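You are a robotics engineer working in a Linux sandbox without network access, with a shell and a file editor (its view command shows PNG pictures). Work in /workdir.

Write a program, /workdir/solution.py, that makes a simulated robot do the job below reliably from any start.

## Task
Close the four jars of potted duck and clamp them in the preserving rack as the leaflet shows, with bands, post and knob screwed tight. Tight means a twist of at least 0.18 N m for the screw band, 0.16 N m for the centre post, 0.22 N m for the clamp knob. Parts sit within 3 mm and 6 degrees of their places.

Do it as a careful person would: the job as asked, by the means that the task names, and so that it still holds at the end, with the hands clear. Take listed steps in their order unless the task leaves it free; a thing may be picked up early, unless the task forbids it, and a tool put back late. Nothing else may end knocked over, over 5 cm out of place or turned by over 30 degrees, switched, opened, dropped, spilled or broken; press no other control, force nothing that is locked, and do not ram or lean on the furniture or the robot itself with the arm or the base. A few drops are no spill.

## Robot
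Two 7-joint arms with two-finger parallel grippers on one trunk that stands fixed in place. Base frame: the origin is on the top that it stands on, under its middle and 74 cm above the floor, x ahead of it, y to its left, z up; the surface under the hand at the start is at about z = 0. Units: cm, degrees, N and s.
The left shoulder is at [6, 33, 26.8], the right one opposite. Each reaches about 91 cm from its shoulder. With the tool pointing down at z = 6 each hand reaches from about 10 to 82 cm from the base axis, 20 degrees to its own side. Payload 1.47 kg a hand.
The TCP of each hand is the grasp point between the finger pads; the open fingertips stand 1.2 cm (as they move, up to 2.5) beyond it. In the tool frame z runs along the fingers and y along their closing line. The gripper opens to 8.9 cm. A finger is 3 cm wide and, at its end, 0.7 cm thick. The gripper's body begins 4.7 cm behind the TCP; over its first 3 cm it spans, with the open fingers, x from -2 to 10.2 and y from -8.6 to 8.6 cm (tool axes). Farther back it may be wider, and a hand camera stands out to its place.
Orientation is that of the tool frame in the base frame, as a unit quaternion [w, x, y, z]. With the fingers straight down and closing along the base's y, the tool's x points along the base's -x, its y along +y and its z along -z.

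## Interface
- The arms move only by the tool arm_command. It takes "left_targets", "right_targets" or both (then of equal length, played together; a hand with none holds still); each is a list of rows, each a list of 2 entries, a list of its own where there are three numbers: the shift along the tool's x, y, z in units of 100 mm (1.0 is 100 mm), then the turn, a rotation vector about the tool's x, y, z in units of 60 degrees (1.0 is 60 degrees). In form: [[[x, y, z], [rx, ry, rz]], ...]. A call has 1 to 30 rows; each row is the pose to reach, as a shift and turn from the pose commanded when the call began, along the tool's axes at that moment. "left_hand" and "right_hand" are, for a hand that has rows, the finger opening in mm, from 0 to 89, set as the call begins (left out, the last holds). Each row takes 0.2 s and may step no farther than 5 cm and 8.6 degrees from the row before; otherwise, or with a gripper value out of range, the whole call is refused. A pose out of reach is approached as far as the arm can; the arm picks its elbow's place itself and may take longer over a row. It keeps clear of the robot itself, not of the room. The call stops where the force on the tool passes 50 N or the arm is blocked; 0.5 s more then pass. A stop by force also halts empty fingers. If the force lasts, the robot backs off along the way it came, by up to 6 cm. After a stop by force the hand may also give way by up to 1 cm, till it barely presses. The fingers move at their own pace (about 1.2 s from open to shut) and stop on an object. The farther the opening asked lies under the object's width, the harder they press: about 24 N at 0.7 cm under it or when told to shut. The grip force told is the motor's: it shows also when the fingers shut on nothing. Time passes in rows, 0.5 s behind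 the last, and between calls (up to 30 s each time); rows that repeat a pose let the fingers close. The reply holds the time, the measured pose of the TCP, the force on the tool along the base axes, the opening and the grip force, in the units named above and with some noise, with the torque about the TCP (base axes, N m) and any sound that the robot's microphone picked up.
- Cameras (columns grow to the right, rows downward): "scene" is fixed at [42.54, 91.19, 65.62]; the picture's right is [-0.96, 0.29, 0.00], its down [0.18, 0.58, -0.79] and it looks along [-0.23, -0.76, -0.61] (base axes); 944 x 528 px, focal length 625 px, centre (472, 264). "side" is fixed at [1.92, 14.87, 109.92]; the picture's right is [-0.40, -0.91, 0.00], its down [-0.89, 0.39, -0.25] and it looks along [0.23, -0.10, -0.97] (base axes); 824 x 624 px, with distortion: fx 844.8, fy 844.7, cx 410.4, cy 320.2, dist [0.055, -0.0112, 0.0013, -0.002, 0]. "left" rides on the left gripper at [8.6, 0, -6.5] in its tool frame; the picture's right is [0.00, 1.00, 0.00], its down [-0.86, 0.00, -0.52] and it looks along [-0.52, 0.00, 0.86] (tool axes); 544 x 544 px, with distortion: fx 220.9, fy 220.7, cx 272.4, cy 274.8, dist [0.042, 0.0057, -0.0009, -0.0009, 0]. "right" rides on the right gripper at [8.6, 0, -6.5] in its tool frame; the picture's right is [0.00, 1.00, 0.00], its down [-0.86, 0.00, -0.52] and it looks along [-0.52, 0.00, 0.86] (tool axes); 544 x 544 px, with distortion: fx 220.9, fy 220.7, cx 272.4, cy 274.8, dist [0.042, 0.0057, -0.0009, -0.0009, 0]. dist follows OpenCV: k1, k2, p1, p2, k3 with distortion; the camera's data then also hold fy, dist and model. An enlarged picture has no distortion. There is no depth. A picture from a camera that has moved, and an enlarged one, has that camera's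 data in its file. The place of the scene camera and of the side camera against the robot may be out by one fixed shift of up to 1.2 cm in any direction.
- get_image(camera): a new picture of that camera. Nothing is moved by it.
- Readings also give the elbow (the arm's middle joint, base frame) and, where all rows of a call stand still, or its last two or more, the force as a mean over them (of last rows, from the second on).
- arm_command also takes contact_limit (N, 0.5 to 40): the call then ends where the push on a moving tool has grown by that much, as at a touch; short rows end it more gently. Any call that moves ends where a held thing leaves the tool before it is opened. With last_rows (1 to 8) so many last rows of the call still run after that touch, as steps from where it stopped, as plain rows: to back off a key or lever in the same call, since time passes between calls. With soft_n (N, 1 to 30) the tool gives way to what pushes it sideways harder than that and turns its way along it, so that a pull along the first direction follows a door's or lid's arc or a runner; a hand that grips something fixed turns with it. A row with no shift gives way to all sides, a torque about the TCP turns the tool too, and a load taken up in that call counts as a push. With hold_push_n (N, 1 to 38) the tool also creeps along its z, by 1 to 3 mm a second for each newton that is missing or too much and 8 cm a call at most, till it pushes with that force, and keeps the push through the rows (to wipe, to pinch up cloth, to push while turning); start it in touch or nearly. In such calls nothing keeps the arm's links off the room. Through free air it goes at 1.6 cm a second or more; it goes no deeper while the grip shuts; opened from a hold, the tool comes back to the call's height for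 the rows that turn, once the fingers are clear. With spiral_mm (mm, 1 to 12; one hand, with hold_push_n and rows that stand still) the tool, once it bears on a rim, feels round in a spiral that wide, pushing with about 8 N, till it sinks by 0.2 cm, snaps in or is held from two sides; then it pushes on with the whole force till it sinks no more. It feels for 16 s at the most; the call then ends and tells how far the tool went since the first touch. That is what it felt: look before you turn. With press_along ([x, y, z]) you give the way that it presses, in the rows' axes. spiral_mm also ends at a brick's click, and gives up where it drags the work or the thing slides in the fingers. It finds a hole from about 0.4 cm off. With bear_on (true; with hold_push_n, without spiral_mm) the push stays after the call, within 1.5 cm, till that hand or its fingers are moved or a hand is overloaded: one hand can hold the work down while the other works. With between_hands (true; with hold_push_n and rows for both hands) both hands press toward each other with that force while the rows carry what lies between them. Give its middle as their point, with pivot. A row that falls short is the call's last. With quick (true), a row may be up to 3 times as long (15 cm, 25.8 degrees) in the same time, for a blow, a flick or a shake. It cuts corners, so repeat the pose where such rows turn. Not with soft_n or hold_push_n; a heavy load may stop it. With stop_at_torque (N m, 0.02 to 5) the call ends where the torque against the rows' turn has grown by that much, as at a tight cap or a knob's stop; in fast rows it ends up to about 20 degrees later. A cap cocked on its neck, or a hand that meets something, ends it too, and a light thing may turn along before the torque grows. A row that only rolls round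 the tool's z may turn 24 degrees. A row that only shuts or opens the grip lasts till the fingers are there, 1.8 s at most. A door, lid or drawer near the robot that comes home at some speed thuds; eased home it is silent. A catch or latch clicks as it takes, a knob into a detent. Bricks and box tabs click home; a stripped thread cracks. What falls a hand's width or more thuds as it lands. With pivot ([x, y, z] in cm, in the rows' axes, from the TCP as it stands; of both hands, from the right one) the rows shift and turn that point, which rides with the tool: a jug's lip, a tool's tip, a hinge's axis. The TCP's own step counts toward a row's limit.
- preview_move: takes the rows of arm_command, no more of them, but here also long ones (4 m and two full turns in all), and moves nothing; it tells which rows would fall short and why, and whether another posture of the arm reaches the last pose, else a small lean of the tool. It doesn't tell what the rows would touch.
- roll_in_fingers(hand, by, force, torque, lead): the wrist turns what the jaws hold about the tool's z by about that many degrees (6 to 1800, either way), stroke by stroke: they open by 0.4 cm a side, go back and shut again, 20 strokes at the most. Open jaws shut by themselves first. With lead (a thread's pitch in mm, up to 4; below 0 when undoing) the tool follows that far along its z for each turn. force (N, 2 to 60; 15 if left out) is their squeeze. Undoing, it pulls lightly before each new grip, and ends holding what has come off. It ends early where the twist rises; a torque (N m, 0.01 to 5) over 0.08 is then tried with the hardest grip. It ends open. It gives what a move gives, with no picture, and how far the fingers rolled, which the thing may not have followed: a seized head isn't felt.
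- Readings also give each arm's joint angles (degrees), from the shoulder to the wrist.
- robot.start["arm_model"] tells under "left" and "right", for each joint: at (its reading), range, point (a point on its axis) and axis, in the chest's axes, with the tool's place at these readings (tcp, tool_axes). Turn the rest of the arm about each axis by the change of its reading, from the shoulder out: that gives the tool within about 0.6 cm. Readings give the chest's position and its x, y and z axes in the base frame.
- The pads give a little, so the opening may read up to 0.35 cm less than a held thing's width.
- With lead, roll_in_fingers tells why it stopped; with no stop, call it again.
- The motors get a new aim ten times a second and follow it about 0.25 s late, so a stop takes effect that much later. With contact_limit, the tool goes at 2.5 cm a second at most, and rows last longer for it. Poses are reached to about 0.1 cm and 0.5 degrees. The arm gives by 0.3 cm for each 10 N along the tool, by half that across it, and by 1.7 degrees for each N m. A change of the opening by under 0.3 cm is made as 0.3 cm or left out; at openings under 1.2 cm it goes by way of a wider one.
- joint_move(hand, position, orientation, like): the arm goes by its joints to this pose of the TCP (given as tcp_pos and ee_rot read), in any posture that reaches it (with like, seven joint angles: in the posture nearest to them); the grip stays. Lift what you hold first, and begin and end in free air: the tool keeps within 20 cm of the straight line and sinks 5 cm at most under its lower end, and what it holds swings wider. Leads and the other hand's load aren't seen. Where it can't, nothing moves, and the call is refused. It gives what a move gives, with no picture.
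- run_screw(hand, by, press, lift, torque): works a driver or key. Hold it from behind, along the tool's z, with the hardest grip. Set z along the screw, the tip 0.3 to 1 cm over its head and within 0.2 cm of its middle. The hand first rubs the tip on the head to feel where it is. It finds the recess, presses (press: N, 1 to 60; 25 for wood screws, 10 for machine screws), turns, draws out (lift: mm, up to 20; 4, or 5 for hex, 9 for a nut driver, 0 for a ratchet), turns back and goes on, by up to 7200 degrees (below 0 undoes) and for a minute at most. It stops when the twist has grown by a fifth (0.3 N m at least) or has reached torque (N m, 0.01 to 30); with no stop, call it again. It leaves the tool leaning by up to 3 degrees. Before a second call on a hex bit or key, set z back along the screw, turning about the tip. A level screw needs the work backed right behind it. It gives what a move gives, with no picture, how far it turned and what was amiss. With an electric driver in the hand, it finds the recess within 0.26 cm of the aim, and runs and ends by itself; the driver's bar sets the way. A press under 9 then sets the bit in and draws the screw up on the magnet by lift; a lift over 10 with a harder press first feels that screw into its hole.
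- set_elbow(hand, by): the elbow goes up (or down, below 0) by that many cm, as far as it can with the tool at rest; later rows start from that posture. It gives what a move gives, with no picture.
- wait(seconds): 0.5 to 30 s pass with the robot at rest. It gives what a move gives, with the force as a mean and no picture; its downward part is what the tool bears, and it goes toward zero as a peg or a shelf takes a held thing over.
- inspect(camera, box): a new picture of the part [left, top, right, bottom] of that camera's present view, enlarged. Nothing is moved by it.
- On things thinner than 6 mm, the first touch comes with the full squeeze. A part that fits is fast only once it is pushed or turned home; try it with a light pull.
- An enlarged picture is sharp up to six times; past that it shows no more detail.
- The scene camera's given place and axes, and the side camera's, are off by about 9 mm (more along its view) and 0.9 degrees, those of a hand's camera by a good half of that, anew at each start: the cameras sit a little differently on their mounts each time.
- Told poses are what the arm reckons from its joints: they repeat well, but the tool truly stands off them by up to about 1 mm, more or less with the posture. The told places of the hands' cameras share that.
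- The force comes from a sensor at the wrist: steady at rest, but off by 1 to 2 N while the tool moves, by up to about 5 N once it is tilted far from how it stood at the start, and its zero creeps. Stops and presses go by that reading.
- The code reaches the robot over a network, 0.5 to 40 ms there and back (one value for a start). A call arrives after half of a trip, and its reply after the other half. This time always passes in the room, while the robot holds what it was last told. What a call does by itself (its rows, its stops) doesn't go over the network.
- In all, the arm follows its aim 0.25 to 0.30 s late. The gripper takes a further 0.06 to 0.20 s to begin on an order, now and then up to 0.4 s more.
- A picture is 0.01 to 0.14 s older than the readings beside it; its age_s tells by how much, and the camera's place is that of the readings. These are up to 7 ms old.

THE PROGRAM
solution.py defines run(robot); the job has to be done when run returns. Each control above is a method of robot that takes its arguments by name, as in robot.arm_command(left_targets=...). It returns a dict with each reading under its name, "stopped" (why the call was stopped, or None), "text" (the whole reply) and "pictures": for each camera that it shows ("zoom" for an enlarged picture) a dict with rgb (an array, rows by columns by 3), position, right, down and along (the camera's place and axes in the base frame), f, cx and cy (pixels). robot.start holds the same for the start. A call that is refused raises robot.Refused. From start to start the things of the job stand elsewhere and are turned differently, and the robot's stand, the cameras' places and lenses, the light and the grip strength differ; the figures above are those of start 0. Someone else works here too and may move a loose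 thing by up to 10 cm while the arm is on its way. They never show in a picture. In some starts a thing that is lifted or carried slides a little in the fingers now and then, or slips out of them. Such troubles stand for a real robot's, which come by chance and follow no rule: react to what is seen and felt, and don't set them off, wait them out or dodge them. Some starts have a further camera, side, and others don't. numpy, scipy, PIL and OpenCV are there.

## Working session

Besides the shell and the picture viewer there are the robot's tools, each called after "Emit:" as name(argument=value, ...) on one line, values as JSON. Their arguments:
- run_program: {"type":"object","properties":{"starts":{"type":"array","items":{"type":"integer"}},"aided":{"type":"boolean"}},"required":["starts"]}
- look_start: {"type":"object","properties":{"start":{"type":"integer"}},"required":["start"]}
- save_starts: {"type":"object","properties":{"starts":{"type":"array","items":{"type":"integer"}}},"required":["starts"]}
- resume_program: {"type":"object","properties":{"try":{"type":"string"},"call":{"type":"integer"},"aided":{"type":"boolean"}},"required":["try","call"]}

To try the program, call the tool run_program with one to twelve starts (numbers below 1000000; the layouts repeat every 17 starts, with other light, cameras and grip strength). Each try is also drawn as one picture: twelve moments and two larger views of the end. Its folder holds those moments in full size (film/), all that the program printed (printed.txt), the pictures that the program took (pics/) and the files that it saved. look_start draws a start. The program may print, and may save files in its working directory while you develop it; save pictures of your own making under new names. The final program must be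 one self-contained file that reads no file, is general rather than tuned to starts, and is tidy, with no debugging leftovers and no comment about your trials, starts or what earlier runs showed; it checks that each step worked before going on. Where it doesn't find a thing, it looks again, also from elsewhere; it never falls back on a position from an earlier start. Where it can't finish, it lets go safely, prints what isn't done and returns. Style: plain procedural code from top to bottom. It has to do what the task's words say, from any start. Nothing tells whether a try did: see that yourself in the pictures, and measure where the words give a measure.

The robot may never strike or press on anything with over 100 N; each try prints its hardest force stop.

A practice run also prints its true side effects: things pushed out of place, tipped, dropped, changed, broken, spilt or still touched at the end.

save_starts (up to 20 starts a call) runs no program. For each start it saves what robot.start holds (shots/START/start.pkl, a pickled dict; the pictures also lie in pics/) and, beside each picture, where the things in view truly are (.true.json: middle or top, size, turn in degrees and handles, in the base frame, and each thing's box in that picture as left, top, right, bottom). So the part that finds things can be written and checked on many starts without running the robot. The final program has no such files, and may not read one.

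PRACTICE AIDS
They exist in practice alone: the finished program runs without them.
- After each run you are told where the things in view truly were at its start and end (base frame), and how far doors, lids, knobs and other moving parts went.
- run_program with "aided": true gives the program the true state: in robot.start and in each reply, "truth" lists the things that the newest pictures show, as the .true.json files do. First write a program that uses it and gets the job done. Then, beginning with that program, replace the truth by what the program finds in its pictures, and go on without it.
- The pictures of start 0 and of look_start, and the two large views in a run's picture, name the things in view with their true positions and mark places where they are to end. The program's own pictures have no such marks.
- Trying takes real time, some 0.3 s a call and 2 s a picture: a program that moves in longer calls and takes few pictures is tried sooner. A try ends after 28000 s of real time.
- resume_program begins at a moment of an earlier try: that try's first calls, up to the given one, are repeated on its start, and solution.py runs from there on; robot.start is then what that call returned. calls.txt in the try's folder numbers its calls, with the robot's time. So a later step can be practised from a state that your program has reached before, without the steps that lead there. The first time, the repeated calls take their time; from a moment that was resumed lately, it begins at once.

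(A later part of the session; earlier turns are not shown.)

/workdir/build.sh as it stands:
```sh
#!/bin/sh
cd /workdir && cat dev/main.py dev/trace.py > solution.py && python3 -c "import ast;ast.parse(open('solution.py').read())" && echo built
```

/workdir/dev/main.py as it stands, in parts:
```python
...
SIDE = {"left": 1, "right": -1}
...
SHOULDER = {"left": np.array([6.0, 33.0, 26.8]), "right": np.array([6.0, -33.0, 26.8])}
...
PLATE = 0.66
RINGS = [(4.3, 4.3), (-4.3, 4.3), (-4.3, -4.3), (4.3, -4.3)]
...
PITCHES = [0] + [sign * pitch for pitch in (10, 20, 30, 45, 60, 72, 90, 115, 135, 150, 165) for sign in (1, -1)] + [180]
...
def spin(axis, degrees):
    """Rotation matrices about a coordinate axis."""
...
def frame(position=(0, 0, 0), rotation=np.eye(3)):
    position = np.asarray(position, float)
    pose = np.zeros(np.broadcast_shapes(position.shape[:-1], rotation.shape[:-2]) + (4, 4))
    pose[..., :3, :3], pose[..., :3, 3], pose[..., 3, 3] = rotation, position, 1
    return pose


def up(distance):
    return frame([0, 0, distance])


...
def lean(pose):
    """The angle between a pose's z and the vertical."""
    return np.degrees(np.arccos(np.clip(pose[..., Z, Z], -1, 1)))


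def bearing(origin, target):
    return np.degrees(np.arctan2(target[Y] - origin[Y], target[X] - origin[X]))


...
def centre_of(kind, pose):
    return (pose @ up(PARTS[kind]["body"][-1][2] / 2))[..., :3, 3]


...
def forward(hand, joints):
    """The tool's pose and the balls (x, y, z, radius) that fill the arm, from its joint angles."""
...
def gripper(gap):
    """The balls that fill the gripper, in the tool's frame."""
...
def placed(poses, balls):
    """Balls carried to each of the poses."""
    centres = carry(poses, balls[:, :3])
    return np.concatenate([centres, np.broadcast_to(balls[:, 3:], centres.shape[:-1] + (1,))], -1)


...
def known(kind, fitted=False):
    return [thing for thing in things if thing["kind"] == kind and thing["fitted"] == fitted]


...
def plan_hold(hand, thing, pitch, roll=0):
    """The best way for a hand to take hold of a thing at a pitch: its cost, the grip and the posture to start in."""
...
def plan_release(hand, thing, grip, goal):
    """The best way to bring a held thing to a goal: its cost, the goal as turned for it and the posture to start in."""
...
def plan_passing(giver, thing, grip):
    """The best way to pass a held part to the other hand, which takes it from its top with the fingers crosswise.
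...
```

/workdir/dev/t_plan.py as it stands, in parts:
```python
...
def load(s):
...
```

```bash
cd /workdir && sed -n 1000,1437p dev/main.py
```

```text
    kind = thing["kind"]
    if gripping(hand, kind):
        square = turned(bearing((0, 0), grip[:3, Y]) - 90)
        guess = tool(hand) @ inv(grip) @ square
        play = [0.4, 0.08, 0.4, 1.5, 8, 3 * (kind == "cross")]
        pose, score = fit(close_view(hand, kind, guess, 1), kind, guess, play)
        if score > 0.3:
            rig["held"][hand] = (thing, square @ inv(pose) @ tool(hand))
        return True
    rig["held"][hand] = None
    thing["lost"] = True
    return False


def pick_up(hand, thing, grip, joints):
    if not reach_for(hand, thing, grip, joints):
        return False
    unladen = rig["now"][hand + "_wrist_force"][Z]
    set_gap(hand, PARTS[thing["kind"]]["width"] - 0.8)
    if not gripping(hand, thing["kind"]):
        fail(hand, thing, tool(hand))
        let_go(hand, thing["kind"])
        return False
    rig["held"][hand] = (thing, grip)
    glide(hand, up(2) @ tool(hand), 0.5)
    if unladen - rig["now"][hand + "_wrist_force"][Z] > HEAVY:
        glide(hand, up(-2) @ tool(hand), 0.5)
        let_go(hand, thing["kind"])
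        return fail(hand, thing, thing["pose"] @ grip)
    rise(hand)
    return holding(hand)


def held_pose(hand):
    return tool(hand) @ inv(rig["held"][hand][1])


def pass_over(giver):
    """Passes a part that is held from below or from the side to the other hand; tells whether that holds it."""
    thing, grip = rig["held"][giver]
    kind, taker, lying = thing["kind"], OTHER[giver], thing["pose"]
    _, giving, take, taking = plan_passing(giver, thing, grip)
    arrived = giving is not None and bring(giver, giving)
    if not (holding(giver) and arrived):
        return False
    thing["pose"] = held_pose(giver)
    if travel(taker, taking) and close_in(taker, thing, take):
        set_gap(taker, PARTS[kind]["width"] - 0.8)
        if gripping(taker, kind):
            rig["held"][taker] = (thing, take)
    thing["pose"] = lying
    empty = giver if rig["held"][taker] else taker
    let_go(empty, kind)
    glide(empty, tool(empty) @ up(-6), 2)
    return holding(OTHER[empty]) and empty == giver


def clear_spots(thing, aside):
    """Places on the table with room for a part, the nearest to where it lay first, but at least aside from there."""
    spots = thing["pose"][:2, 3] + np.mgrid[-40:41:4, -60:61:4].reshape(2, -1).T
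    free = (np.abs(spots[:, X] - 31) < 13) & (np.abs(spots[:, Y] - 15) < 50)
    free &= norm(spots - thing["pose"][:2, 3], axis=1) >= aside
    for other in things:
        if other is not thing and PARTS[other["kind"]]["body"]:
            reach = PARTS[other["kind"]]["body"][0][0] + PARTS[thing["kind"]]["body"][0][0]
            free &= norm(spots - other["pose"][:2, 3], axis=1) > reach + 1.5
    return sorted(spots[free], key=lambda spot: norm(spot - thing["pose"][:2, 3]))[:60]


def put_down(hand, aside=0):
    """Sets the held part down on a clear spot, upright if the grip allows."""
    thing, grip = rig["held"][hand]
    body = PARTS[thing["kind"]]["body"]
    stance = levelled(thing["pose"]) if steep(thing, grip) else frame()
    height = 1 + np.interp(lean(stance), (0, 90, 180), (0, body[0][0], body[-1][2]))
    fail(hand, thing, thing["pose"] @ grip)
    goals = [frame([*spot, height], stance[:3, :3]) for spot in clear_spots(thing, aside)]
    plans = (plan_release(hand, thing, grip, goal) for goal in goals)
    for _, goal, joints in islice((plan for plan in plans if plan[0] < np.inf), 3):
        if bring(hand, joints):
            glide(hand, up(1.5) @ goal @ grip, 1.5, contact_limit=5)
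            break
    for _ in range(8):
        if not gripping(hand, thing["kind"]) or glide(hand, up(-3) @ tool(hand), 0.1, contact_limit=4):
            break
    thing["pose"], thing["lost"] = held_pose(hand), not gripping(hand, thing["kind"])
    let_go(hand, thing["kind"])


def make_room(thing):
    """Sets aside the nearest loose part that hems a thing in and can itself be gripped."""
    def distance(other):
        return norm(centre_of(other["kind"], other["pose"]) - centre_of(thing["kind"], thing["pose"]))

    loose = [other for other in things if "width" in PARTS[other["kind"]] and not other["fitted"]]
    for other in sorted(loose, key=distance)[1:]:
        plan = choose_hold(other, other["pose"])[1] if distance(other) < 11 else None
        if plan:
            hand, grip, joints = plan
            if pick_up(hand, other, grip, joints):
                put_down(hand, aside=12)
            if other["lost"]:
                forget(other)
            return


# ---------------------------------------------------------------- putting parts in place

def lower_onto(hand, goal):
    """Lowers the held part from just over its seat till it bears; tells whether it went home."""
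    part = PARTS[rig["held"][hand][0]["kind"]]
    grip = rig["held"][hand][1]
    for _ in range(2):
        glide(hand, goal @ up(part["entry"] + 0.4) @ grip, 0.5, contact_limit=5)
    seated = goal[Z, 3] + part["rest"] + 0.3
    for push in (4, 7):
        glide(hand, goal @ up(-0.2) @ grip, 0.1, contact_limit=push)
        if held_pose(hand)[Z, 3] < seated:
            return True
    steer(hand, np.zeros((3, 6)), hold_push_n=6, spiral_mm=3, press_along=(-tool(hand)[Z, :3]).tolist())
    return held_pose(hand)[Z, 3] < seated


def set_on(hand, seat, offset):
    """Carries the held part to its place on a seat and lets it go there; tells whether it sits."""
    thing = rig["held"][hand][0]
    kind = thing["kind"]
    for _ in range(3):
        _, goal, joints = plan_release(hand, thing, rig["held"][hand][1], seat["pose"] @ offset)
        if goal is None:
            return False
        turned_offset = inv(seat["pose"]) @ goal
        arrived = bring(hand, joints)
        if not holding(hand):
            return False
        if not arrived:
            fail(hand, thing, goal @ rig["held"][hand][1])
            continue
        seat["lost"] = not sight(hand, seat)
        if seat["lost"]:
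            return False
        goal = seat["pose"] @ turned_offset
        glide(hand, goal @ up(PARTS[kind]["entry"] + 1.5) @ rig["held"][hand][1], 1.5, contact_limit=6)
        if not holding(hand):
            return False
        if lower_onto(hand, goal):
            resting = goal @ up(PARTS[kind]["rest"])
            drag = (held_pose(hand) - resting)[:3, 3] * (1, 1, 0)
            let_go(hand, kind)
            thing["pose"] = frame(drag) @ resting
            thing["lost"] = not sight(hand, thing, tilt=True)
            thing["fitted"] = not thing["lost"] and not apart(thing["pose"], frame(drag) @ resting, 0.5, 6)
            if thing["fitted"]:
                thing["pose"] = resting
            seat["lost"] = norm(drag) > 0.4
            return thing["fitted"]
        fail(hand, thing, goal @ rig["held"][hand][1])
        rise(hand)
        if not holding(hand):
            return False
    return False


def find_rack_again():
    """Looks for the rack anew and takes what is fitted to it along to where it stands now."""
    rack = known("rack")[0]
    forget(rack)
    survey(["rack"])
    if missing(["rack"]):
        raise RuntimeError("the rack is not to be seen")
    found = known("rack")[0]
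    forget(found)
    things.append(rack)
    poses = levelled(found["pose"]) @ turned(np.arange(0, 360, 90))
    poses[:, Z, 3] = 0
    shift = poses[np.argmax(poses[:, :3, X] @ rack["pose"][:3, X])] @ inv(rack["pose"])
    for thing in things:
        if thing["fitted"] or thing is rack:
            thing["pose"], thing["lost"] = shift @ thing["pose"], False


def next_parts(kind, goal):
    """The loose parts of a kind to choose from: first any that lie at the goal, last those elsewhere in the rack."""
    def within(distance, pose):
        return [thing for thing in known(kind) if norm((centre_of(kind, thing["pose"]) - pose[:3, 3])[:2]) < distance]

    in_rack = [id(thing) for thing in within(9, known("rack")[0]["pose"])]
    return within(7, goal) or [thing for thing in known(kind) if id(thing) not in in_rack] or known(kind)


def install(kind, seat, offset):
    """Fetches a part of a kind and sets it on a seat."""
    hand, fresh_starts = "left", 4
    for _ in range(14):
        if missing([kind]):
            search(hand, kind)
        goal = seat["pose"] @ offset
        resting = goal @ up(PARTS[kind]["rest"])
        for thing in known(kind):
            if kind != "cross" and norm((thing["pose"] - resting)[:3, 3]) < 0.45 and lean(thing["pose"]) < 5:
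                thing["pose"], thing["fitted"] = resting, True
                return thing
        plans = [(*choose_hold(thing, goal), thing) for thing in next_parts(kind, goal)]
        _, plan, thing = min(plans, key=lambda each: each[0], default=(np.inf, None, None))
        if plan is None and fresh_starts:
            fresh_starts -= 1
            if thing:
                make_room(thing)
            forget(*known(kind))
            continue
        if plan is None:
            raise RuntimeError(f"no {kind} is to be seen within reach")
        hand, grip, joints = plan
        if pick_up(hand, thing, grip, joints) and steep(thing, grip):
            pass_over(hand)
            hand = OTHER[hand] if rig["held"][OTHER[hand]] else hand
        done = rig["held"][hand] and not steep(*rig["held"][hand]) and set_on(hand, seat, offset)
        if rig["held"][hand]:
            put_down(hand)
        if seat["lost"]:
            find_rack_again()
        if done:
            return thing
        if thing["lost"]:
            forget(thing)
    raise RuntimeError(f"the {kind} could not be put in its place")


# ---------------------------------------------------------------- screwing

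def reach_to_turn(thing, roll):
    """Brings a hand's open fingers round a fitted part, along its axis; returns the hand and the grip."""
    for _ in range(5):
        plans = [(*plan_hold(hand, thing, 0, roll), hand) for hand in SIDE]
        _, grip, joints, hand = min(plans, key=lambda each: each[0])
        if grip is not None and reach_for(hand, thing, grip, joints):
            return hand, grip
        if thing["lost"]:
            find_rack_again()
    raise RuntimeError(f"the {thing['kind']} cannot be reached to screw it")


def gone_down(hand, thing, home):
    """Lets go of a part that has been turned and looks whether it sits at its home."""
    let_go(hand, thing["kind"])
    thing["pose"] = home
    down = sight(hand, thing, tilt=True) and lean(thing["pose"]) < 4 and thing["pose"][Z, 3] < home[Z, 3] + 0.22
    thing["pose"] = frame(thing["pose"][:3, 3], home[:3, :3])
    return down


def twist_felt(hand, thing):
    """The torque on a hand about a thing's upright axis, in N m."""
    lever = (tool(hand)[:3, 3] - thing["pose"][:3, 3]) / 100
    return (rig["now"][hand + "_ft_torque"] + np.cross(lever, rig["now"][hand + "_wrist_force"]))[Z]


def twist_tight(hand, thing):
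    """Turns a part in small steps till the wrist feels that it is tight; tells whether it did.

    It aims well above the twist asked for, and settles for less only where the fingers slip.
    """
    part, start, most = PARTS[thing["kind"]], tool(hand), 0
    step = as_step(inv(start) @ thing["pose"] @ turned(-2) @ inv(thing["pose"]) @ start)
    for _ in range(12):
        steer(hand, np.zeros((3, 6)))
        slack, before = twist_felt(hand, thing), most
        set_gap(hand, part["width"] - 0.8)
        for _ in range(STROKE // 2):
            steer(hand, [step] * 4)
            most = max(most, twist_felt(hand, thing) - slack)
            if most > 1.45 * part["tight"]:
                return True
        if most == before > 1.15 * part["tight"]:
            return True
        set_gap(hand, part["width"] + 1)
        glide(hand, start)
    return False


def screw_home(thing):
    """Screws the post or the knob down till it is tight."""
    kind, part = thing["kind"], PARTS[thing["kind"]]
    height = thing["pose"][Z, 3] - part["rest"]
    for _ in range(3):
        hand, _ = reach_to_turn(thing, 90)
        for _ in range(5):
            if order("roll_in_fingers", hand=hand, by=1800, force=15, torque=1.2 * part["tight"], lead=1):
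                break
        home = up(height - thing["pose"][Z, 3]) @ thing["pose"]
        turn_back(hand)
        tight = twist_tight(hand, thing)
        thing["tight"] = gone_down(hand, thing, home) and tight
        if thing["tight"]:
            return
    raise RuntimeError(f"the {kind} does not screw down tight")


def turn_back(hand):
    """Rolls the open hand back, if its last joint has no room for a stroke."""
    room = JOINT_HIGH[6] - JOINT_SIGN[hand][6] * rig["now"][hand + "_joint angles"][6]
    if room < 2 * STROKE:
        glide(hand, tool(hand) @ turned(-2 * STROKE))


def run_down(band):
    """Spins a band down its thread, pressing on it so that the jar stands still."""
    part = PARTS["band"]
    height = band["pose"][Z, 3] - part["rest"]
    for _ in range(3):
        hand, grip = reach_to_turn(band, 180)
        home = up(height - band["pose"][Z, 3]) @ band["pose"]
        for left in np.linspace(band["pose"][Z, 3] - height, 0, 4)[:3]:
            glide(hand, up(left) @ home @ grip, 0.5)
            set_gap(hand, part["width"] - 0.8)
            steer(hand, [(0, 0, 0, 0, 0, max(angle, 0)) for angle in range(-24, 181, 12)], hold_push_n=8)
            set_gap(hand, part["width"] + 1)
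            glide(hand, up(0.25) @ tool(hand))
            steer(hand, [(0, 0, 0, 0, 0, -angle) for angle in range(20, 181, 20)])
        if gone_down(hand, band, home):
            return
    raise RuntimeError("a band does not run down its thread")


def plan_tightening(rack, jar, band):
    """Chooses a hand that holds a jar from the side and a grip for the other hand on its band."""
    best = (np.inf, None)
    outward = bearing(rack["pose"][:3, 3], jar["pose"][:3, 3])
    for holder, twister in OTHER.items():
        beside = obstacles(holder, [jar])
        for heading in outward + 180 + np.arange(-70, 71, 10):
            hold = pointing((jar["pose"] @ up(3.7))[:3, 3], heading, 75) @ up(-1.2)
            way = [hovering(hold @ up(-7)), hold @ up(-7), hold @ up(-3.5), hold]
            cost, _, holder_joints = best_way(holder, [way], 7.2, beside, shunned(holder, jar, hold[None]),
                                              limit=min(best[0], BLOCKED))
            if not holder_joints:
                continue
            start = frame(band["pose"][:3, 3], spin(Z, heading + STROKE / 2))
            inner = start @ np.array([grips("band", pitch)[0] for pitch in (0, -15, -30)])
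            outer = inner @ standoff("band")
            ways = np.stack([hovering(outer), outer, start @ turned(-STROKE) @ inv(start) @ inner, inner], 1)
            around, bias = obstacles(twister, [jar, band], holder_joints[1]), (0, 2, 4) + shunned(twister, band, inner)
            more, index, twister_joints = best_way(twister, ways, 6.3, around, bias, STROKE)
            if twister_joints and cost + more < best[0]:
                grip = inv(band["pose"]) @ inner[index]
                best = (cost + more, (holder, inv(band["pose"]) @ hold, holder_joints[0], grip, twister_joints[0]))
    return best[1]


def steady(hand, band, hold):
    """Takes hold of a band's jar from a hover beside it; tells whether it did."""
    set_gap(hand, 7.2)
    if glide(hand, band["pose"] @ hold @ up(-7), 1.5, contact_limit=8):
        return False
    band["lost"] = not sight(hand, band)
    if band["lost"] or glide(hand, band["pose"] @ hold @ up(-5), 1, contact_limit=8):
        return False
    glide(hand, band["pose"] @ hold, 0.4, contact_limit=6)
    if apart(tool(hand), band["pose"] @ hold, 0.8, 4):
        return False
    set_gap(hand, PARTS["jar"]["width"] - 0.8)
    return gripping(hand, "jar")


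def tighten(rack, jar, band):
    """Tightens a band with one hand while the other holds its jar."""
    for _ in range(5):
        plan = plan_tightening(rack, jar, band)
        if plan is None:
            break
        holder, hold, holder_joints, grip, twister_joints = plan
        twister = OTHER[holder]
        if bring(holder, holder_joints):
            if steady(holder, band, hold):
                if travel(twister, twister_joints) and close_in(twister, band, grip):
                    tight = twist_tight(twister, band)
                    band["tight"] = gone_down(twister, band, band["pose"]) and tight
                park(twister)
            set_gap(holder, 7.2)
            if tool(holder)[Z, 3] < HOVER / 2:
                glide(holder, band["pose"] @ hold @ up(-7), 1)
            rise(holder)
        if band["tight"]:
            return
        fail(holder, jar, band["pose"] @ hold)
        if band["lost"]:
            find_rack_again()
    raise RuntimeError("a band cannot be tightened")


# ---------------------------------------------------------------- the job

def begin(robot):
    things.clear()
    rig.update(robot=robot, now=robot.start, held=dict.fromkeys(SIDE), mount=dict.fromkeys(SIDE, frame()))
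    rig["lens"] = {hand: inv(tool(hand)) @ camera_pose(robot.start["pictures"][hand]) for hand in SIDE}
    rig["parked"] = {hand: rest_posture(hand, pointing([28, 74 * side, 36], 62 * side)) for hand, side in SIDE.items()}


def assemble():
    take_stock()
    rack = known("rack")[0]
    post = install("post", rack, up(PLATE))
    screw_home(post)
    jars = [install("jar", rack, frame([x, y, PLATE])) for x, y in RINGS]
    lids = [install("lid", jar, up(6.56)) for jar in jars]
    bands = []
    for lid in lids:
        bands.append(install("band", lid, up(-0.51)))
        run_down(bands[-1])
    for jar, band in zip(jars, bands):
        tighten(rack, jar, band)
    post["pose"] = frame(post["pose"][:3, 3], rack["pose"][:3, :3])
    cross = install("cross", post, up(8.14))
    screw_home(install("knob", cross, up(1.8)))


def report():
    """Prints what is not done."""
    for kind in ("post", "jar", "lid", "band", "cross", "knob"):
        fitted = known(kind, fitted=True)
        if len(fitted) < PARTS[kind]["count"]:
            print(f"Not done: {PARTS[kind]['count'] - len(fitted)} x {kind} not in place.")
        if "tight" in PARTS[kind] and not all(thing["tight"] for thing in fitted):
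            print(f"Not done: {sum(not thing['tight'] for thing in fitted)} x {kind} not screwed tight.")


def run(robot):
    begin(robot)
    try:
        assemble()
    except (RuntimeError, robot.Refused) as trouble:
        print(f"Stopped: {trouble}.")
    for hand in SIDE:
        if rig["held"][hand]:
            put_down(hand)
        park(hand)
    report()
```

```bash
cd /workdir && sed -n 669,696p runs/030_start2/printed.txt | cut -c1-260; cat dev/t_120.py; grep -h "robot's body" runs/02[348]*/printed.txt | cut -c1-240 | head -30
```

```text
[ 925] >> pick_up left jar [17.34 32.74  2.6 ] lean 89.9 pitch 45
[ 928] arm_c r  [25.53, 1.48, 22.03] q [76, -28, -2, 155, -62, 42, -78] gap 6.41 F [-0.6, -1.1, -1.2] Tz 0.04   
[ 930] joint r  [26.8, -36.26, 32.06] q [10, -64, 10, 152, -22, 88, -44] gap 6.41 F [-0.7, -0.2, -0.4] Tz 0.06   
[ 934] joint r  [28.06, -73.92, 36.04] q [-83, -2, 20, 98, 1, 85, 0] gap 6.41 F [0.5, -0.1, -0.7] Tz 0.0   
[ 935] joint l  [16.83, 42.4, 21.99] q [-47, -29, -18, 149, 10, 102, 46] gap 6.8 F [-1.1, 0.2, -0.3] Tz 0.07   
[ 936] arm_c l {'left_hand': 68.0} [16.82, 42.37, 21.98] q [-47, -29, -18, 149, 10, 102, 45] gap 6.8 F [-1.0, 0.4, -0.3] Tz 0.07   
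[ 936]   fit#386 jar [17.38 32.8   2.6 ] lean 89.9 score 0.70 delta [-0.   -0.05  0.06  0.    0.   -0.  ] TRUE off [ 0.01 -0.03 -0.01] tilt 90 yaw -169.0
[ 943] arm_c l {'contact_limit': 6} [16.86, 42.41, 7.65] q [-45, -8, -21, 159, 14, 73, 33] gap 6.8 F [-1.4, 0.5, -0.3] Tz 0.12   
[ 943]   fit#387 jar [17.41 32.75  2.52] lean 89.7 score 0.84 delta [ 0.08 -0.02 -0.05 -0.08 -0.24  0.  ] TRUE off [-0.01  0.01  0.06] tilt 90 yaw -169.0
[ 943]   fit#388 jar [17.41 32.75  2.52] lean 89.7 score 0.84 delta [ 0.09 -0.02 -0.05 -0.08 -0.32  0.  ] TRUE off [-0.01  0.01  0.06] tilt 90 yaw -169.0
[ 944] arm_c l {'contact_limit': 6} [16.86, 42.4, 7.56] q [-45, -7, -21, 159, 14, 73, 33] gap 6.8 F [-1.4, 0.4, -0.3] Tz 0.12   
[ 948] arm_c l {'contact_limit': 5} [16.77, 40.02, 5.26] q [-43, -6, -20, 164, 17, 67, 32] gap 6.8 F [-1.4, 0.4, -0.4] Tz 0.11   left hand out of reach, approached as far as the arm can: row 13 (row 13: the arm would meet the robot's body; short by 0.5 cm and 
[ 949] arm_c l  [16.86, 42.35, 7.61] q [-45, -8, -21, 159, 14, 73, 33] gap 6.8 F [-1.0, 0.6, -0.5] Tz 0.07   
[ 949] << pick_up False
[ 949] TRUTH pick_up [('rack', [34.3, 7.8, 1.0], -87.0, 0), ('jar', [29.8, 11.7, 4.3], 87.0, 0), ('lid', [13.5, -15.7, 0.7], -152.0, 0), ('jar', [30.3, 3.3, 4.3], -171.0, 0), ('lid', [26.2, -18.8, 1.6], -90.0, 0), ('jar', [38.4, 12.3, 4.3], 75.0, 0), ('lid', [
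[ 949] >> pick_up left jar [17.41 32.75  2.52] lean 89.7 pitch 20
[ 953] arm_c l  [16.86, 42.28, 22.02] q [-46, -30, -19, 149, 10, 102, 46] gap 6.8 F [-0.8, 0.4, -0.9] Tz 0.04   
[ 955] joint l  [24.15, 42.86, 24.98] q [-16, 10, -52, 132, 32, 124, 112] gap 6.8 F [-1.6, 0.2, -0.5] Tz 0.19   
[ 956] joint l  [15.3, 43.44, 22.04] q [12, 51, -101, 140, 26, 131, 151] gap 6.8 F [-1.2, 0.5, -0.7] Tz 0.11   
[ 957] arm_c l {'left_hand': 68.0} [15.31, 43.46, 22.03] q [12, 51, -101, 140, 26, 131, 151] gap 6.8 F [-1.4, 0.4, -0.7] Tz 0.13   
[ 957]   fit#389 jar [17.36 32.72  2.59] lean 89.7 score 0.74 delta [-0.08  0.06 -0.02 -0.   -0.    0.  ] TRUE off [ 0.04  0.05 -0.01] tilt 90 yaw -169.0
[ 965] arm_c l {'contact_limit': 6} [15.26, 43.29, 4.97] q [-7, 61, -67, 141, 47, 112, 147] gap 6.8 F [-1.2, 0.0, -0.8] Tz 0.13   
[ 965]   fit#390 jar [17.37 32.73  2.58] lean 89.9 score 0.74 delta [ 0.02 -0.01  0.    0.11  0.23  0.  ] TRUE off [0.02 0.04 0.02] tilt 90 yaw -169.0
[ 965]   fit#391 jar [17.37 32.73  2.58] lean 89.9 score 0.74 delta [ 0.05 -0.01  0.01  0.11 -0.1   0.  ] TRUE off [0.02 0.04 0.02] tilt 90 yaw -169.0
[ 966] arm_c l {'contact_limit': 6} [15.22, 43.39, 4.97] q [-7, 61, -67, 140, 47, 112, 147] gap 6.8 F [-1.2, 0.0, -0.8] Tz 0.12   
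[ 969] arm_c l {'contact_limit': 5} [15.78, 41.13, 4.12] q [-4, 60, -66, 144, 49, 111, 147] gap 6.8 F [-1.1, 0.4, -0.8] Tz 0.09   left hand out of reach, approached as far as the arm can: row 10 (row 10: the arm would meet the robot's body; short by 0.4 cm and
[ 970] arm_c l  [15.23, 43.4, 4.96] q [-7, 61, -67, 140, 46, 113, 147] gap 6.8 F [-1.3, 0.3, -0.5] Tz 0.12   
[ 970] << pick_up False
import sys; sys.path.insert(0,'dev')
from t_plan import *
def lie(bottom,centre):
    d=np.subtract(centre,bottom); return frame(bottom,spin(Z,bearing((0,0),d))@spin(Y,90))
rack=load(1)
jars=known('jar'); post=known('post')[0]
post['pose']=rack['pose']@up(PLATE); post['fitted']=True
for j,(x,y) in zip(jars[:2],RINGS): j['pose']=rack['pose']@frame([x,y,PLATE]); j['fitted']=True
jars[2]['pose']=lie([17.28,52.24,2.62],[14.02,50.72,2.62]); jars[3]['pose']=lie([19.23,37.56,2.62],[15.82,38.7,2.62])
goal=rack['pose']@frame([*RINGS[2],PLATE])
for t in jars[2:]:
    print('jar',centre_of('jar',t['pose']))
    for p in PITCHES:
        for h in SIDE:
            c,g,j=plan_hold(h,t,p)
            if g is not None:
                print('  ',p,h,'c%.0f'%c,'tool lean %.0f'%(180-lean(t['pose']@g)),'q',j.round(),'release %.0f'%plan_release(h,t,g,goal)[0],'pass %.0f'%plan_passing(h,t,g)[0],flush=True)
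```

```bash
cd /workdir && cat dev/t_plan.py | head -50 && cat > dev/t_base.py <<'E'
import sys; sys.path.insert(0,'dev')
from t_plan import *
def lie(bottom,centre):
    d=np.subtract(centre,bottom); return frame(bottom,spin(Z,bearing((0,0),d))@spin(Y,90))
rack=load(2)
jars=known('jar'); post=known('post')[0]
post['pose']=rack['pose']@up(PLATE); post['fitted']=True
for j,(x,y) in zip(jars[:3],RINGS): j['pose']=rack['pose']@frame([x,y,PLATE]); j['fitted']=True
jars[3]['pose']=lie([17.4,32.74,2.6],[16.7,36.3,2.6])
goal=rack['pose']@frame([*RINGS[3],PLATE])
for t in jars[3:]:
    print('jar',centre_of('jar',t['pose']))
    for p in PITCHES:
        for h in SIDE:
            c,g,j=plan_hold(h,t,p)
            if g is not None:
                print('  ',p,h,'c%.0f'%c,'tool lean %.0f'%(180-lean(t['pose']@g)),'q',j.round(),'release %.0f'%plan_release(h,t,g,goal)[0],'pass %.0f'%plan_passing(h,t,g)[0],flush=True)
fails=[[-43,-6,-20,164,17,67,32],[-4,60,-66,144,49,111,147],[-40,-6,-24,164,16,67,-148],[-12,54,-63,145,47,107,135],[42,-3,6,157,-20,85,153],[17,81,-102,160,51,127,-56],[34,-20,4,164,-18,79,-37],[-26,-15,-8,167,4,62,-111],[-19,-22,4,170,-2,61,86]]
for q in fails:
    pose,arm=forward('left',np.array(q,float))
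    balls=np.r_[arm[2:],placed(pose,gripper(6.8))]
    d=norm(balls[:,:2]-SHOULDER['left'][:2],axis=1)-balls[:,3]
    k=np.argsort(d)[:3]
    print(q,pose[:3,3].round(1),[(int(i),balls[i].round(1).tolist(),round(d[i],1)) for i in k])
E
OMP_NUM_THREADS=1 python dev/t_base.py
```

```text
import sys,pickle,json,glob,time; sys.path.insert(0,'dev')
from main import *
import main
np.set_printoptions(precision=1,suppress=True,linewidth=200)
KIND={'preserving rack':'rack','potted duck jar':'jar','glass lid':'lid','hold-down cross':'cross','screw band':'band','centre post':'post','clamp knob':'knob'}
class R: pass
def load(s):
    r=R(); r.start=pickle.load(open(f'shots/{s}/start.pkl','rb')); begin(r)
    for f in glob.glob(f'shots/{s}/pics/*.true.json'):
        for t in json.load(open(f))['things']:
            k=KIND[t['name']]; h=PARTS[k]['body'][-1][2]
            p=frame(t['centre'],spin(Z,t['yaw']))@up(-h/2)
            if not any(e['kind']==k and norm(e['pose'][:3,3]-p[:3,3])<1 for e in things):
                things.append(dict(kind=k,pose=p,score=1,fitted=False,failures=[]))
    rack=known('rack')[0]
    things.append(dict(kind='leaflet',pose=frame([min(max(rack['pose'][0,3]+17,48),54),rack['pose'][1,3],0]),score=1,fitted=False,failures=[]))
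    return rack
def inst(kind,seat,off):
    goal=seat['pose']@off; t0=time.time()
    plans=[(*choose_hold(t,goal),t) for t in known(kind)]
    if not plans: print('  none',kind); return dict(pose=goal)
    c,p,t=min(plans,key=lambda e:e[0])
    if p is None: print('  INFEASIBLE',kind,t['pose'][:3,3])
    else: print('  %s%s %s c%.0f p%.0f'%(kind,t['pose'][:2,3],p[0][0],c,180-lean(p[1])),'%.0fs'%(time.time()-t0),end=';')
    t['pose']=goal; t['fitted']=True
    if kind in('post','band','knob'):
        print(' turn',['%.0f'%plan_hold(h,t,0,180 if kind=='band' else 90)[0] for h in SIDE],end=';')
    return t
if __name__=='__main__':
  for s in map(int,sys.argv[1:]):
    rack=load(s); print('start',s,rack['pose'][:2,3],len(things))
    post=inst('post',rack,up(PLATE))
    jars=[inst('jar',rack,frame([x,y,PLATE])) for x,y in RINGS];print()
    lids=[inst('lid',j,up(6.56)) for j in jars];print()
    bands=[inst('band',l,up(-0.51)) for l in lids];print()
    cross=inst('cross',post,up(8.14)); inst('knob',cross,up(1.8));print()
jar [16.7 36.3  2.6]
   -20 left c8 tool lean 70 q [  12.   48. -101.  140.   26.  130.  154.] release 1 pass inf
   -30 left c10 tool lean 60 q [ -10.  -50.  -67.  149.   -0.  102. -126.] release 1 pass inf
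   45 left c12 tool lean 47 q [-47. -29. -18. 149.  11. 102.  46.] release 1 pass inf
   -45 left c12 tool lean 47 q [ -47.  -29.  -18.  149.   11.  102. -134.] release 1 pass inf
   60 left c17 tool lean 33 q [  9. -70. -50. 153. -16. 102.  96.] release 2 pass inf
   -60 left c17 tool lean 33 q [  9. -70. -50. 153. -16. 102. -84.] release 4 pass inf
   72 left c18 tool lean 35 q [-26. -34.  -8. 148.   3.  99.  74.] release 3 pass inf
   -72 left c18 tool lean 35 q [ -26.  -34.   -8.  148.    3.   99. -106.] release inf pass inf
   90 left c21 tool lean 30 q [-19. -38.   3. 151.  -1.  97.  84.] release 15 pass inf
   -90 left c21 tool lean 30 q [-19. -38.   3. 151.  -1.  97. -96.] release inf pass 4
   135 left c17 tool lean 47 q [ 36. -36.   4. 154. -17. 104. 136.] release inf pass 4
   -135 left c17 tool lean 47 q [ 36. -36.   4. 154. -17. 104. -44.] release inf pass 4
   150 left c14 tool lean 61 q [ 45. -22.   4. 151. -19. 109. 144.] release inf pass 5
[-43, -6, -20, 164, 17, 67, 32] [16.7 39.6  5.3] [(2, [10.3, 43.6, 54.7, 5.0], np.float64(6.4)), (20, [13.5, 37.1, 6.0, 0.4], np.float64(8.1)), (21, [13.1, 37.8, 5.2, 0.4], np.float64(8.2))]
[-4, 60, -66, 144, 49, 111, 147] [15.7 41.3  4.3] [(8, [12.4, 38.8, 4.8, 0.4], np.float64(8.2)), (7, [12.3, 39.1, 3.7, 0.4], np.float64(8.4)), (11, [12.0, 39.9, 5.0, 0.6], np.float64(8.6))]
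[-40, -6, -24, 164, 16, 67, -148] [16.4 39.7  5.2] [(2, [10.0, 43.8, 54.6, 5.0], np.float64(6.5)), (8, [13.1, 37.2, 6.0, 0.4], np.float64(7.9)), (7, [12.8, 37.9, 5.2, 0.4], np.float64(8.0))]
[-12, 54, -63, 145, 47, 107, 135] [15.2 41.5  4.4] [(8, [11.9, 39.0, 3.9, 0.4], np.float64(8.0)), (11, [11.4, 40.2, 4.0, 0.6], np.float64(8.4)), (7, [12.1, 39.5, 2.9, 0.4], np.float64(8.5))]
[42, -3, 6, 157, -20, 85, 153] [18.7 31.3 10.4] [(2, [14.5, 23.3, 55.2, 5.0], np.float64(7.9)), (20, [14.5, 31.3, 9.7, 0.4], np.float64(8.3)), (21, [14.7, 31.9, 10.6, 0.4], np.float64(8.3))]
[17, 81, -102, 160, 51, 127, -56] [14.3 41.6 10.4] [(20, [11.2, 39.1, 9.1, 0.4], np.float64(7.6)), (23, [10.6, 40.0, 9.7, 0.6], np.float64(7.9)), (24, [10.0, 40.9, 10.6, 0.7], np.float64(8.2))]
[34, -20, 4, 164, -18, 79, -37] [19.2 32.2 10.5] [(2, [8.8, 29.9, 56.6, 5.0], np.float64(-0.8)), (3, [12.2, 27.5, 51.0, 5.0], np.float64(3.3)), (4, [15.5, 25.1, 45.3, 5.0], np.float64(7.4))]
[-26, -15, -8, 167, 4, 62, -111] [17.9 38.4  5.2] [(2, [11.0, 37.6, 55.6, 5.0], np.float64(1.8)), (3, [13.9, 39.2, 49.5, 5.0], np.float64(5.1)), (4, [16.7, 40.9, 43.3, 5.0], np.float64(8.3))]
[-19, -22, 4, 170, -2, 61, 86] [18.5 37.6  5.7] [(2, [9.2, 33.1, 55.8, 5.0], np.float64(-1.8)), (3, [12.8, 34.2, 49.8, 5.0], np.float64(1.9)), (4, [16.3, 35.3, 43.9, 5.0], np.float64(5.6))]
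```

```bash
cd /workdir && awk 'length>120{print FILENAME": "FNR}' dev/main.py; python -m pyflakes dev/main.py 2>&1 | head; cp dev/main.py dev/main_031.py; ./build.sh
```

```text
python3.13: No module named pyflakes
built
```

Emit:
run_program(starts=[125,126,127,128,129,130,131,132,133,134,135,136])

```text
start 125: the program ran to its end; ended at 1726 s after 817 calls; force stops 0; side effects: none; picture: runs/031_start125/film.png
truly, at the start (base frame, cm): preserving rack middle [33.8, 10.2, 1.0], turned -85.0 degrees; potted duck jar middle [26.0, 48.7, 4.5], turned 31.0 degrees; glass lid middle [21.9, -5.8, 1.2], turned -82.0 degrees; potted duck jar middle [25.1, 30.3, 4.5], turned 94.0 degrees; glass lid middle [25.8, -22.8, 1.6], turned -155.0 degrees; potted duck jar middle [46.5, 28.0, 4.2], turned -165.0 degrees; glass lid middle [8.3, -16.9, 0.7], turned 79.0 degrees; potted duck jar middle [34.4, 27.8, 4.5], turned 142.0 degrees; glass lid middle [15.9, -24.8, 0.7], turned -35.0 degrees; hold-down cross middle [43.8, -11.0, 1.8], turned -90.0 degrees; screw band middle [33.2, -6.0, 2.0], turned 90.0 degrees; screw band middle [33.2, -13.8, 2.0], turned 90.0 degrees; screw band middle [48.6, -33.4, 1.7], turned -5.0 degrees; screw band middle [33.2, -29.4, 2.0], turned 90.0 degrees; centre post middle [39.8, 48.0, 6.4], turned 90.0 degrees; clamp knob middle [40.5, -29.1, 2.0], turned 118.0 degrees
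truly, at the end (base frame, cm): preserving rack middle [33.7, 10.2, 1.0], turned -85.0 degrees; potted duck jar middle [29.8, 5.5, 4.2], turned 123.0 degrees; glass lid middle [29.1, 14.1, 7.9], turned 147.0 degrees; potted duck jar middle [38.4, 6.2, 4.2], turned -4.0 degrees; glass lid middle [37.7, 14.9, 7.9], turned 169.0 degrees; potted duck jar middle [37.7, 14.8, 4.2], turned -51.0 degrees; glass lid middle [29.8, 5.6, 7.9], turned -24.0 degrees; potted duck jar middle [29.0, 14.2, 4.2], turned -167.0 degrees; glass lid middle [38.3, 6.3, 7.9], turned -119.0 degrees; hold-down cross middle [33.7, 10.1, 9.7], turned 5.0 degrees; screw band middle [29.0, 14.2, 7.7], turned -119.0 degrees; screw band middle [29.8, 5.5, 7.7], turned 103.0 degrees; screw band middle [38.4, 6.2, 7.7], turned 67.0 degrees; screw band middle [37.7, 14.8, 7.7], turned 6.0 degrees; centre post middle [33.7, 10.2, 6.2], turned -22.0 degrees; clamp knob middle [33.7, 10.2, 11.6], turned 18.0 degrees
-----------------------------------------------------------------------------------------------------------------------------------------------------------------------------------------------------------------------------------------------------------------------------------------------------------------------------------------------------------------------------------------------------------------------------------------------------------------------------------------------------------------------------------------------------------------------------------------------------------------------------------------------------------------------------------------------------------------------------------------------------------------------------------------------------------------------------------------------------------------------------------------------------------------------------------------------------------------------------------------------------------------------------------------------------------------------------------------------------------------------------------------------------------------------------------------------------------------------------------------------------------------------------------------------------------------------------------------------------------------------------------------------------------------------------------------------------------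----------------------------------------------------------------------------------------------------------------------------------------------------------------------------------------------------------------------------------------------------------------------------------------------------------------------------------------------------------------------------------------------------------------------------------------------------------------------------------------------------------------------------------------------------------------------------------------------------------------------------------------------------------------------------------------------------------------------------------------------------------------------------------------------------------------------------------------------------------------------------------------------------------------------------------------------------------------------------------------------------------------------------------------------------------------------------------------------------------------------------------------

start 126: the program ran to its end; ended at 1708 s after 808 calls; force stops 0; side effects: none; picture: runs/031_start126/film.png
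truly, at the start (base frame, cm): preserving rack middle [40.2, 23.7, 1.0], turned -178.0 degrees; potted duck jar middle [29.0, 63.2, 4.2], turned 62.0 degrees; glass lid middle [25.8, -4.0, 1.6], turned 39.0 degrees; potted duck jar middle [28.7, 49.3, 4.5], turned 16.0 degrees; glass lid middle [8.4, -16.3, 0.7], turned -138.0 degrees; potted duck jar middle [38.8, 51.0, 4.5], turned -70.0 degrees; glass lid middle [11.4, 0.9, 0.7], turned 14.0 degrees; potted duck jar middle [36.2, 40.6, 4.5], turned 58.0 degrees; glass lid middle [25.9, -15.5, 1.6], turned 129.0 degrees; hold-down cross middle [43.8, -1.0, 1.8], turned -90.0 degrees; screw band middle [33.2, 4.0, 2.0], turned 90.0 degrees; screw band middle [33.2, -3.8, 2.0], turned 90.0 degrees; screw band middle [33.2, -11.6, 2.0], turned 90.0 degrees; screw band middle [50.0, -20.5, 2.0], turned 90.0 degrees; centre post middle [39.8, 58.0, 6.4], turned 90.0 degrees; clamp knob middle [42.1, -12.0, 2.0], turned 134.0 degrees
truly, at the end (base frame, cm): preserving rack middle [40.2, 23.8, 1.0], turned -178.0 degrees; potted duck jar middle [35.7, 27.9, 4.2], turned 143.0 degrees; glass lid middle [44.5, 28.2, 7.9], turned 29.0 degrees; potted duck jar middle [36.0, 19.4, 4.2], turned -173.0 degrees; glass lid middle [44.8, 19.6, 7.9], turned 73.0 degrees; potted duck jar middle [44.8, 19.6, 4.2], turned -100.0 degrees; potted duck jar middle [44.5, 28.2, 4.2], turned -103.0 degrees; glass lid middle [35.8, 27.9, 7.9], turned -77.0 degrees; hold-down cross middle [40.3, 23.8, 9.7], turned -179.0 degrees; screw band middle [36.0, 19.4, 7.7], turned -149.0 degrees; screw band middle [44.8, 19.6, 7.7], turned 12.0 degrees; screw band middle [44.5, 28.2, 7.7], turned 46.0 degrees; screw band middle [35.8, 27.9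, 7.7], turned -150.0 degrees; centre post middle [40.2, 23.8, 6.2], turned 113.0 degrees; clamp knob middle [40.2, 23.8, 11.6], turned -25.0 degrees; green napkin middle [34.0, -98.8, 1.5], its own corners [[36.9, -93.8, 0.1], [43.4, -99.9, 0.1], [34.3, -111.4, 0.1], [23.1, -91.9, 0.1]], 35% lying open
-------------------------------------------------------------------------------------------------------------------------------------------------------------------------------------------------------------------------------------------------------------------------------------------------------------------------------------------------------------------------------------------------------------------------------------------------------------------------------------------------------------------------------------------------------------------------------------------------------------------------------------------------------------------------------------------------------------------------------------------------------------------------------------------------------------------------------------------------------------------------------------------------------------------------------------------------------------------------------------------------------------------------------------------------------------------------------------------------------------------------------------------------------------------------------------------------------------------------------------------------------------------------------------------------------------------------------------------------------------------------------------------------------------------------------------------------------------------------------------------------------------------------------------------------------------------------------------------------------------------------------------------------------------------------------------------------------------------------------------------------------------------------------------------------------------------------------------------------------------------------------------------------------------------------------------------------------------------------------------------------------------------------------------------------------------------------------------------------------------------------------------------------------------------------------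--------------------------------------------------------------------------------------------------------------------------------------------------------------------------------------------------------------------------------------------------------------------------------------------------------------------------------------------------------------------------------------------------------------------

start 127: the program ran to its end; ended at 1741 s after 822 calls; force stops 0; side effects: none; picture: runs/031_start127/film.png
truly, at the start (base frame, cm): preserving rack middle [33.6, 10.7, 1.0], turned -91.0 degrees; potted duck jar middle [24.8, 39.5, 4.5], turned -159.0 degrees; glass lid middle [26.2, -6.0, 1.6], turned -90.0 degrees; potted duck jar middle [26.6, 27.9, 4.5], turned 97.0 degrees; glass lid middle [23.3, -13.1, 1.6], turned 147.0 degrees; potted duck jar middle [42.9, 40.6, 4.5], turned -64.0 degrees; glass lid middle [11.9, -15.2, 0.7], turned -120.0 degrees; potted duck jar middle [40.7, 28.1, 4.5], turned -8.0 degrees; glass lid middle [13.9, -4.8, 0.7], turned 172.0 degrees; hold-down cross middle [43.8, -11.0, 1.8], turned -90.0 degrees; screw band middle [33.2, -6.0, 2.0], turned 90.0 degrees; screw band middle [33.2, -13.8, 2.0], turned 90.0 degrees; screw band middle [33.2, -21.6, 2.0], turned 90.0 degrees; screw band middle [33.2, -29.4, 2.0], turned 90.0 degrees; centre post middle [39.8, 48.0, 6.4], turned 90.0 degrees; clamp knob middle [39.5, -31.7, 2.0], turned 177.0 degrees
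truly, at the end (base frame, cm): preserving rack middle [33.6, 10.7, 1.0], turned -92.0 degrees; potted duck jar middle [37.8, 6.4, 4.2], turned 64.0 degrees; glass lid middle [38.1, 14.9, 7.9], turned 62.0 degrees; potted duck jar middle [38.1, 14.9, 4.2], turned -172.0 degrees; glass lid middle [29.3, 15.2, 7.9], turned 152.0 degrees; potted duck jar middle [29.1, 6.5, 4.2], turned 176.0 degrees; glass lid middle [37.7, 6.4, 7.9], turned 34.0 degrees; potted duck jar middle [29.4, 15.2, 4.2], turned 145.0 degrees; glass lid middle [29.1, 6.5, 7.9], turned 156.0 degrees; hold-down cross middle [33.5, 10.7, 9.7], turned 89.0 degrees; screw band middle [29.1, 6.5, 7.7], turned -35.0 degrees; screw band middle [37.8, 6.4, 7.7], turned 11.0 degrees; screw band middle [29.4, 15.2, 7.7], turned -62.0 degrees; screw band middle [38.1, 14.9, 7.7], turned -138.0 degrees; centre post middle [33.6, 10.7, 6.2], turned -57.0 degrees; clamp knob middle [33.6, 10.7, 11.6], turned 88.0 degrees
-----------------------------------------------------------------------------------------------------------------------------------------------------------------------------------------------------------------------------------------------------------------------------------------------------------------------------------------------------------------------------------------------------------------------------------------------------------------------------------------------------------------------------------------------------------------------------------------------------------------------------------------------------------------------------------------------------------------------------------------------------------------------------------------------------------------------------------------------------------------------------------------------------------------------------------------------------------------------------------------------------------------------------------------------------------------------------------------------------------------------------------------------------------------------------------------------------------------------------------------------------------------------------------------------------------------------------------------------------------------------------------------------------------------------------------------------------------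----------------------------------------------------------------------------------------------------------------------------------------------------------------------------------------------------------------------------------------------------------------------------------------------------------------------------------------------------------------------------------------------------------------------------------------------------------------------------------------------------------------------------------------------------------------------------------------------------------------------------------------------------------------------------------------------------------------------------------------------------------------------------------------------------------------------------------------------------------------------------------------------------------------------------------------------------------------------------------------------------------------------------------------------------------------------------------------------------------------------------------------

start 128: the program ran to its end; ended at 1846 s after 895 calls; force stops 0; side effects: none; picture: runs/031_start128/film.png
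truly, at the start (base frame, cm): preserving rack middle [36.7, 6.4, 1.0], turned -92.0 degrees; potted duck jar middle [21.2, 35.4, 4.2], turned 10.0 degrees; glass lid middle [22.3, -20.1, 1.4], turned 108.0 degrees; potted duck jar middle [31.6, 32.6, 4.5], turned 5.0 degrees; glass lid middle [15.3, -9.7, 0.7], turned -18.0 degrees; potted duck jar middle [42.4, 34.4, 4.5], turned -32.0 degrees; glass lid middle [26.2, -26.6, 1.6], turned -90.0 degrees; potted duck jar middle [43.7, 25.6, 4.5], turned -117.0 degrees; glass lid middle [22.1, -35.2, 1.3], turned 171.0 degrees; hold-down cross middle [43.8, -16.0, 1.8], turned -90.0 degrees; screw band middle [33.2, -11.0, 2.0], turned 90.0 degrees; screw band middle [33.2, -18.8, 2.0], turned 90.0 degrees; screw band middle [33.2, -26.6, 2.0], turned 90.0 degrees; screw band middle [33.2, -34.4, 2.0], turned 90.0 degrees; centre post middle [39.8, 43.0, 6.4], turned 90.0 degrees; clamp knob middle [43.3, -35.5, 2.0], turned 161.0 degrees
truly, at the end (base frame, cm): preserving rack middle [36.5, 6.4, 1.0], turned -92.0 degrees; potted duck jar middle [40.8, 2.0, 4.2], turned -140.0 degrees; glass lid middle [32.2, 2.2, 7.9], turned -27.0 degrees; potted duck jar middle [32.2, 2.3, 4.2], turned -144.0 degrees; glass lid middle [41.1, 10.5, 7.9], turned 105.0 degrees; potted duck jar middle [32.4, 10.8, 4.2], turned 117.0 degrees; glass lid middle [32.4, 10.8, 7.9], turned -64.0 degrees; potted duck jar middle [41.1, 10.5, 4.2], turned 82.0 degrees; glass lid middle [40.7, 1.9, 7.9], turned 20.0 degrees; hold-down cross middle [36.6, 6.4, 9.7], turned 177.0 degrees; screw band middle [32.4, 10.8, 7.7], turned -98.0 degrees; screw band middle [32.2, 2.3, 7.7], turned 88.0 degrees; screw band middle [41.1, 10.5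, 7.7], turned 163.0 degrees; screw band middle [40.8, 2.0, 7.7], turned -62.0 degrees; centre post middle [36.5, 6.4, 6.2], turned 15.0 degrees; clamp knob middle [36.5, 6.4, 11.6], turned 58.0 degrees
-------------------------------------------------------------------------------------------------------------------------------------------------------------------------------------------------------------------------------------------------------------------------------------------------------------------------------------------------------------------------------------------------------------------------------------------------------------------------------------------------------------------------------------------------------------------------------------------------------------------------------------------------------------------------------------------------------------------------------------------------------------------------------------------------------------------------------------------------------------------------------------------------------------------------------------------------------------------------------------------------------------------------------------------------------------------------------------------------------------------------------------------------------------------------------------------------------------------------------------------------------------------------------------------------------------------------------------------------------------------------------------------------------------------------------------------------------------------------------------------------------------------------------------------------------------------------------------------------------------------------------------------------------------------------------------------------------------------------------------------------------------------------------------------------------------------------------------------------------------------------------------------------------------------------------------------------------------------------------------------------------------------------------------------------------------------------------------------------------------------------------------------------------------------------------------------------------------------------------------------------------------------------------------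--------------------------------------------------------------------------------------------------------------------------------------------------------------------------------------------------------------------------------------------------------------------------------------------------------------

start 129: the program ran to its end; ended at 1690 s after 776 calls; force stops 0; side effects: none; picture: runs/031_start129/film.png
truly, at the start (base frame, cm): preserving rack middle [35.4, 12.8, 1.0], turned 82.0 degrees; potted duck jar middle [25.2, 39.8, 4.5], turned 163.0 degrees; glass lid middle [26.2, -6.0, 1.6], turned -90.0 degrees; potted duck jar middle [24.8, 30.6, 4.5], turned -111.0 degrees; glass lid middle [15.2, -9.8, 0.7], turned 62.0 degrees; potted duck jar middle [38.4, 41.3, 4.5], turned -69.0 degrees; glass lid middle [18.2, -18.2, 0.7], turned 42.0 degrees; potted duck jar middle [46.3, 33.3, 4.1], turned 16.0 degrees; glass lid middle [17.0, -28.7, 0.7], turned -179.0 degrees; hold-down cross middle [43.8, -11.0, 1.8], turned -90.0 degrees; screw band middle [33.2, -6.0, 2.0], turned 90.0 degrees; screw band middle [42.8, -23.9, 2.0], turned -159.0 degrees; screw band middle [34.1, -23.5, 2.0], turned -61.0 degrees; screw band middle [36.3, -32.7, 2.0], turned -154.0 degrees; centre post middle [39.3, 48.3, 6.4], turned 91.0 degrees; clamp knob middle [52.2, -27.9, 1.1], turned 76.0 degrees
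truly, at the end (base frame, cm): preserving rack middle [35.3, 12.9, 1.0], turned 82.0 degrees; potted duck jar middle [39.1, 8.1, 4.2], turned -69.0 degrees; glass lid middle [40.1, 16.7, 7.9], turned -156.0 degrees; potted duck jar middle [30.5, 9.3, 4.2], turned 33.0 degrees; glass lid middle [31.7, 17.8, 7.9], turned -94.0 degrees; potted duck jar middle [40.1, 16.7, 4.2], turned -119.0 degrees; glass lid middle [30.6, 9.3, 7.9], turned -98.0 degrees; potted duck jar middle [31.8, 17.7, 4.2], turned 24.0 degrees; glass lid middle [39.1, 8.1, 7.9], turned 120.0 degrees; hold-down cross middle [35.3, 12.8, 9.7], turned 171.0 degrees; screw band middle [39.1, 8.1, 7.7], turned 66.0 degrees; screw band middle [40.1, 16.7, 7.7], turned -153.0 degrees; screw band middle [31.8, 17.7, 7.7], turned 34.0 degrees; screw band middle [30.5, 9.3, 7.7], turned -30.0 degrees; centre post middle [35.3, 12.9, 6.2], turned 12.0 degrees; clamp knob middle [35.3, 12.9, 11.6], turned -9.0 degrees
-----------------------------------------------------------------------------------------------------------------------------------------------------------------------------------------------------------------------------------------------------------------------------------------------------------------------------------------------------------------------------------------------------------------------------------------------------------------------------------------------------------------------------------------------------------------------------------------------------------------------------------------------------------------------------------------------------------------------------------------------------------------------------------------------------------------------------------------------------------------------------------------------------------------------------------------------------------------------------------------------------------------------------------------------------------------------------------------------------------------------------------------------------------------------------------------------------------------------------------------------------------------------------------------------------------------------------------------------------------------------------------------------------------------------------------------------------------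----------------------------------------------------------------------------------------------------------------------------------------------------------------------------------------------------------------------------------------------------------------------------------------------------------------------------------------------------------------------------------------------------------------------------------------------------------------------------------------------------------------------------------------------------------------------------------------------------------------------------------------------------------------------------------------------------------------------------------------------------------------------------------------------------------------------------------------------------------------------------------------------------------------------------------------------------------------------------------------------------------------------------------------------------------------------------------------------------------------------------------------

start 130: the program ran to its end; ended at 1788 s after 853 calls; force stops 0; side effects: none; picture: runs/031_start130/film.png
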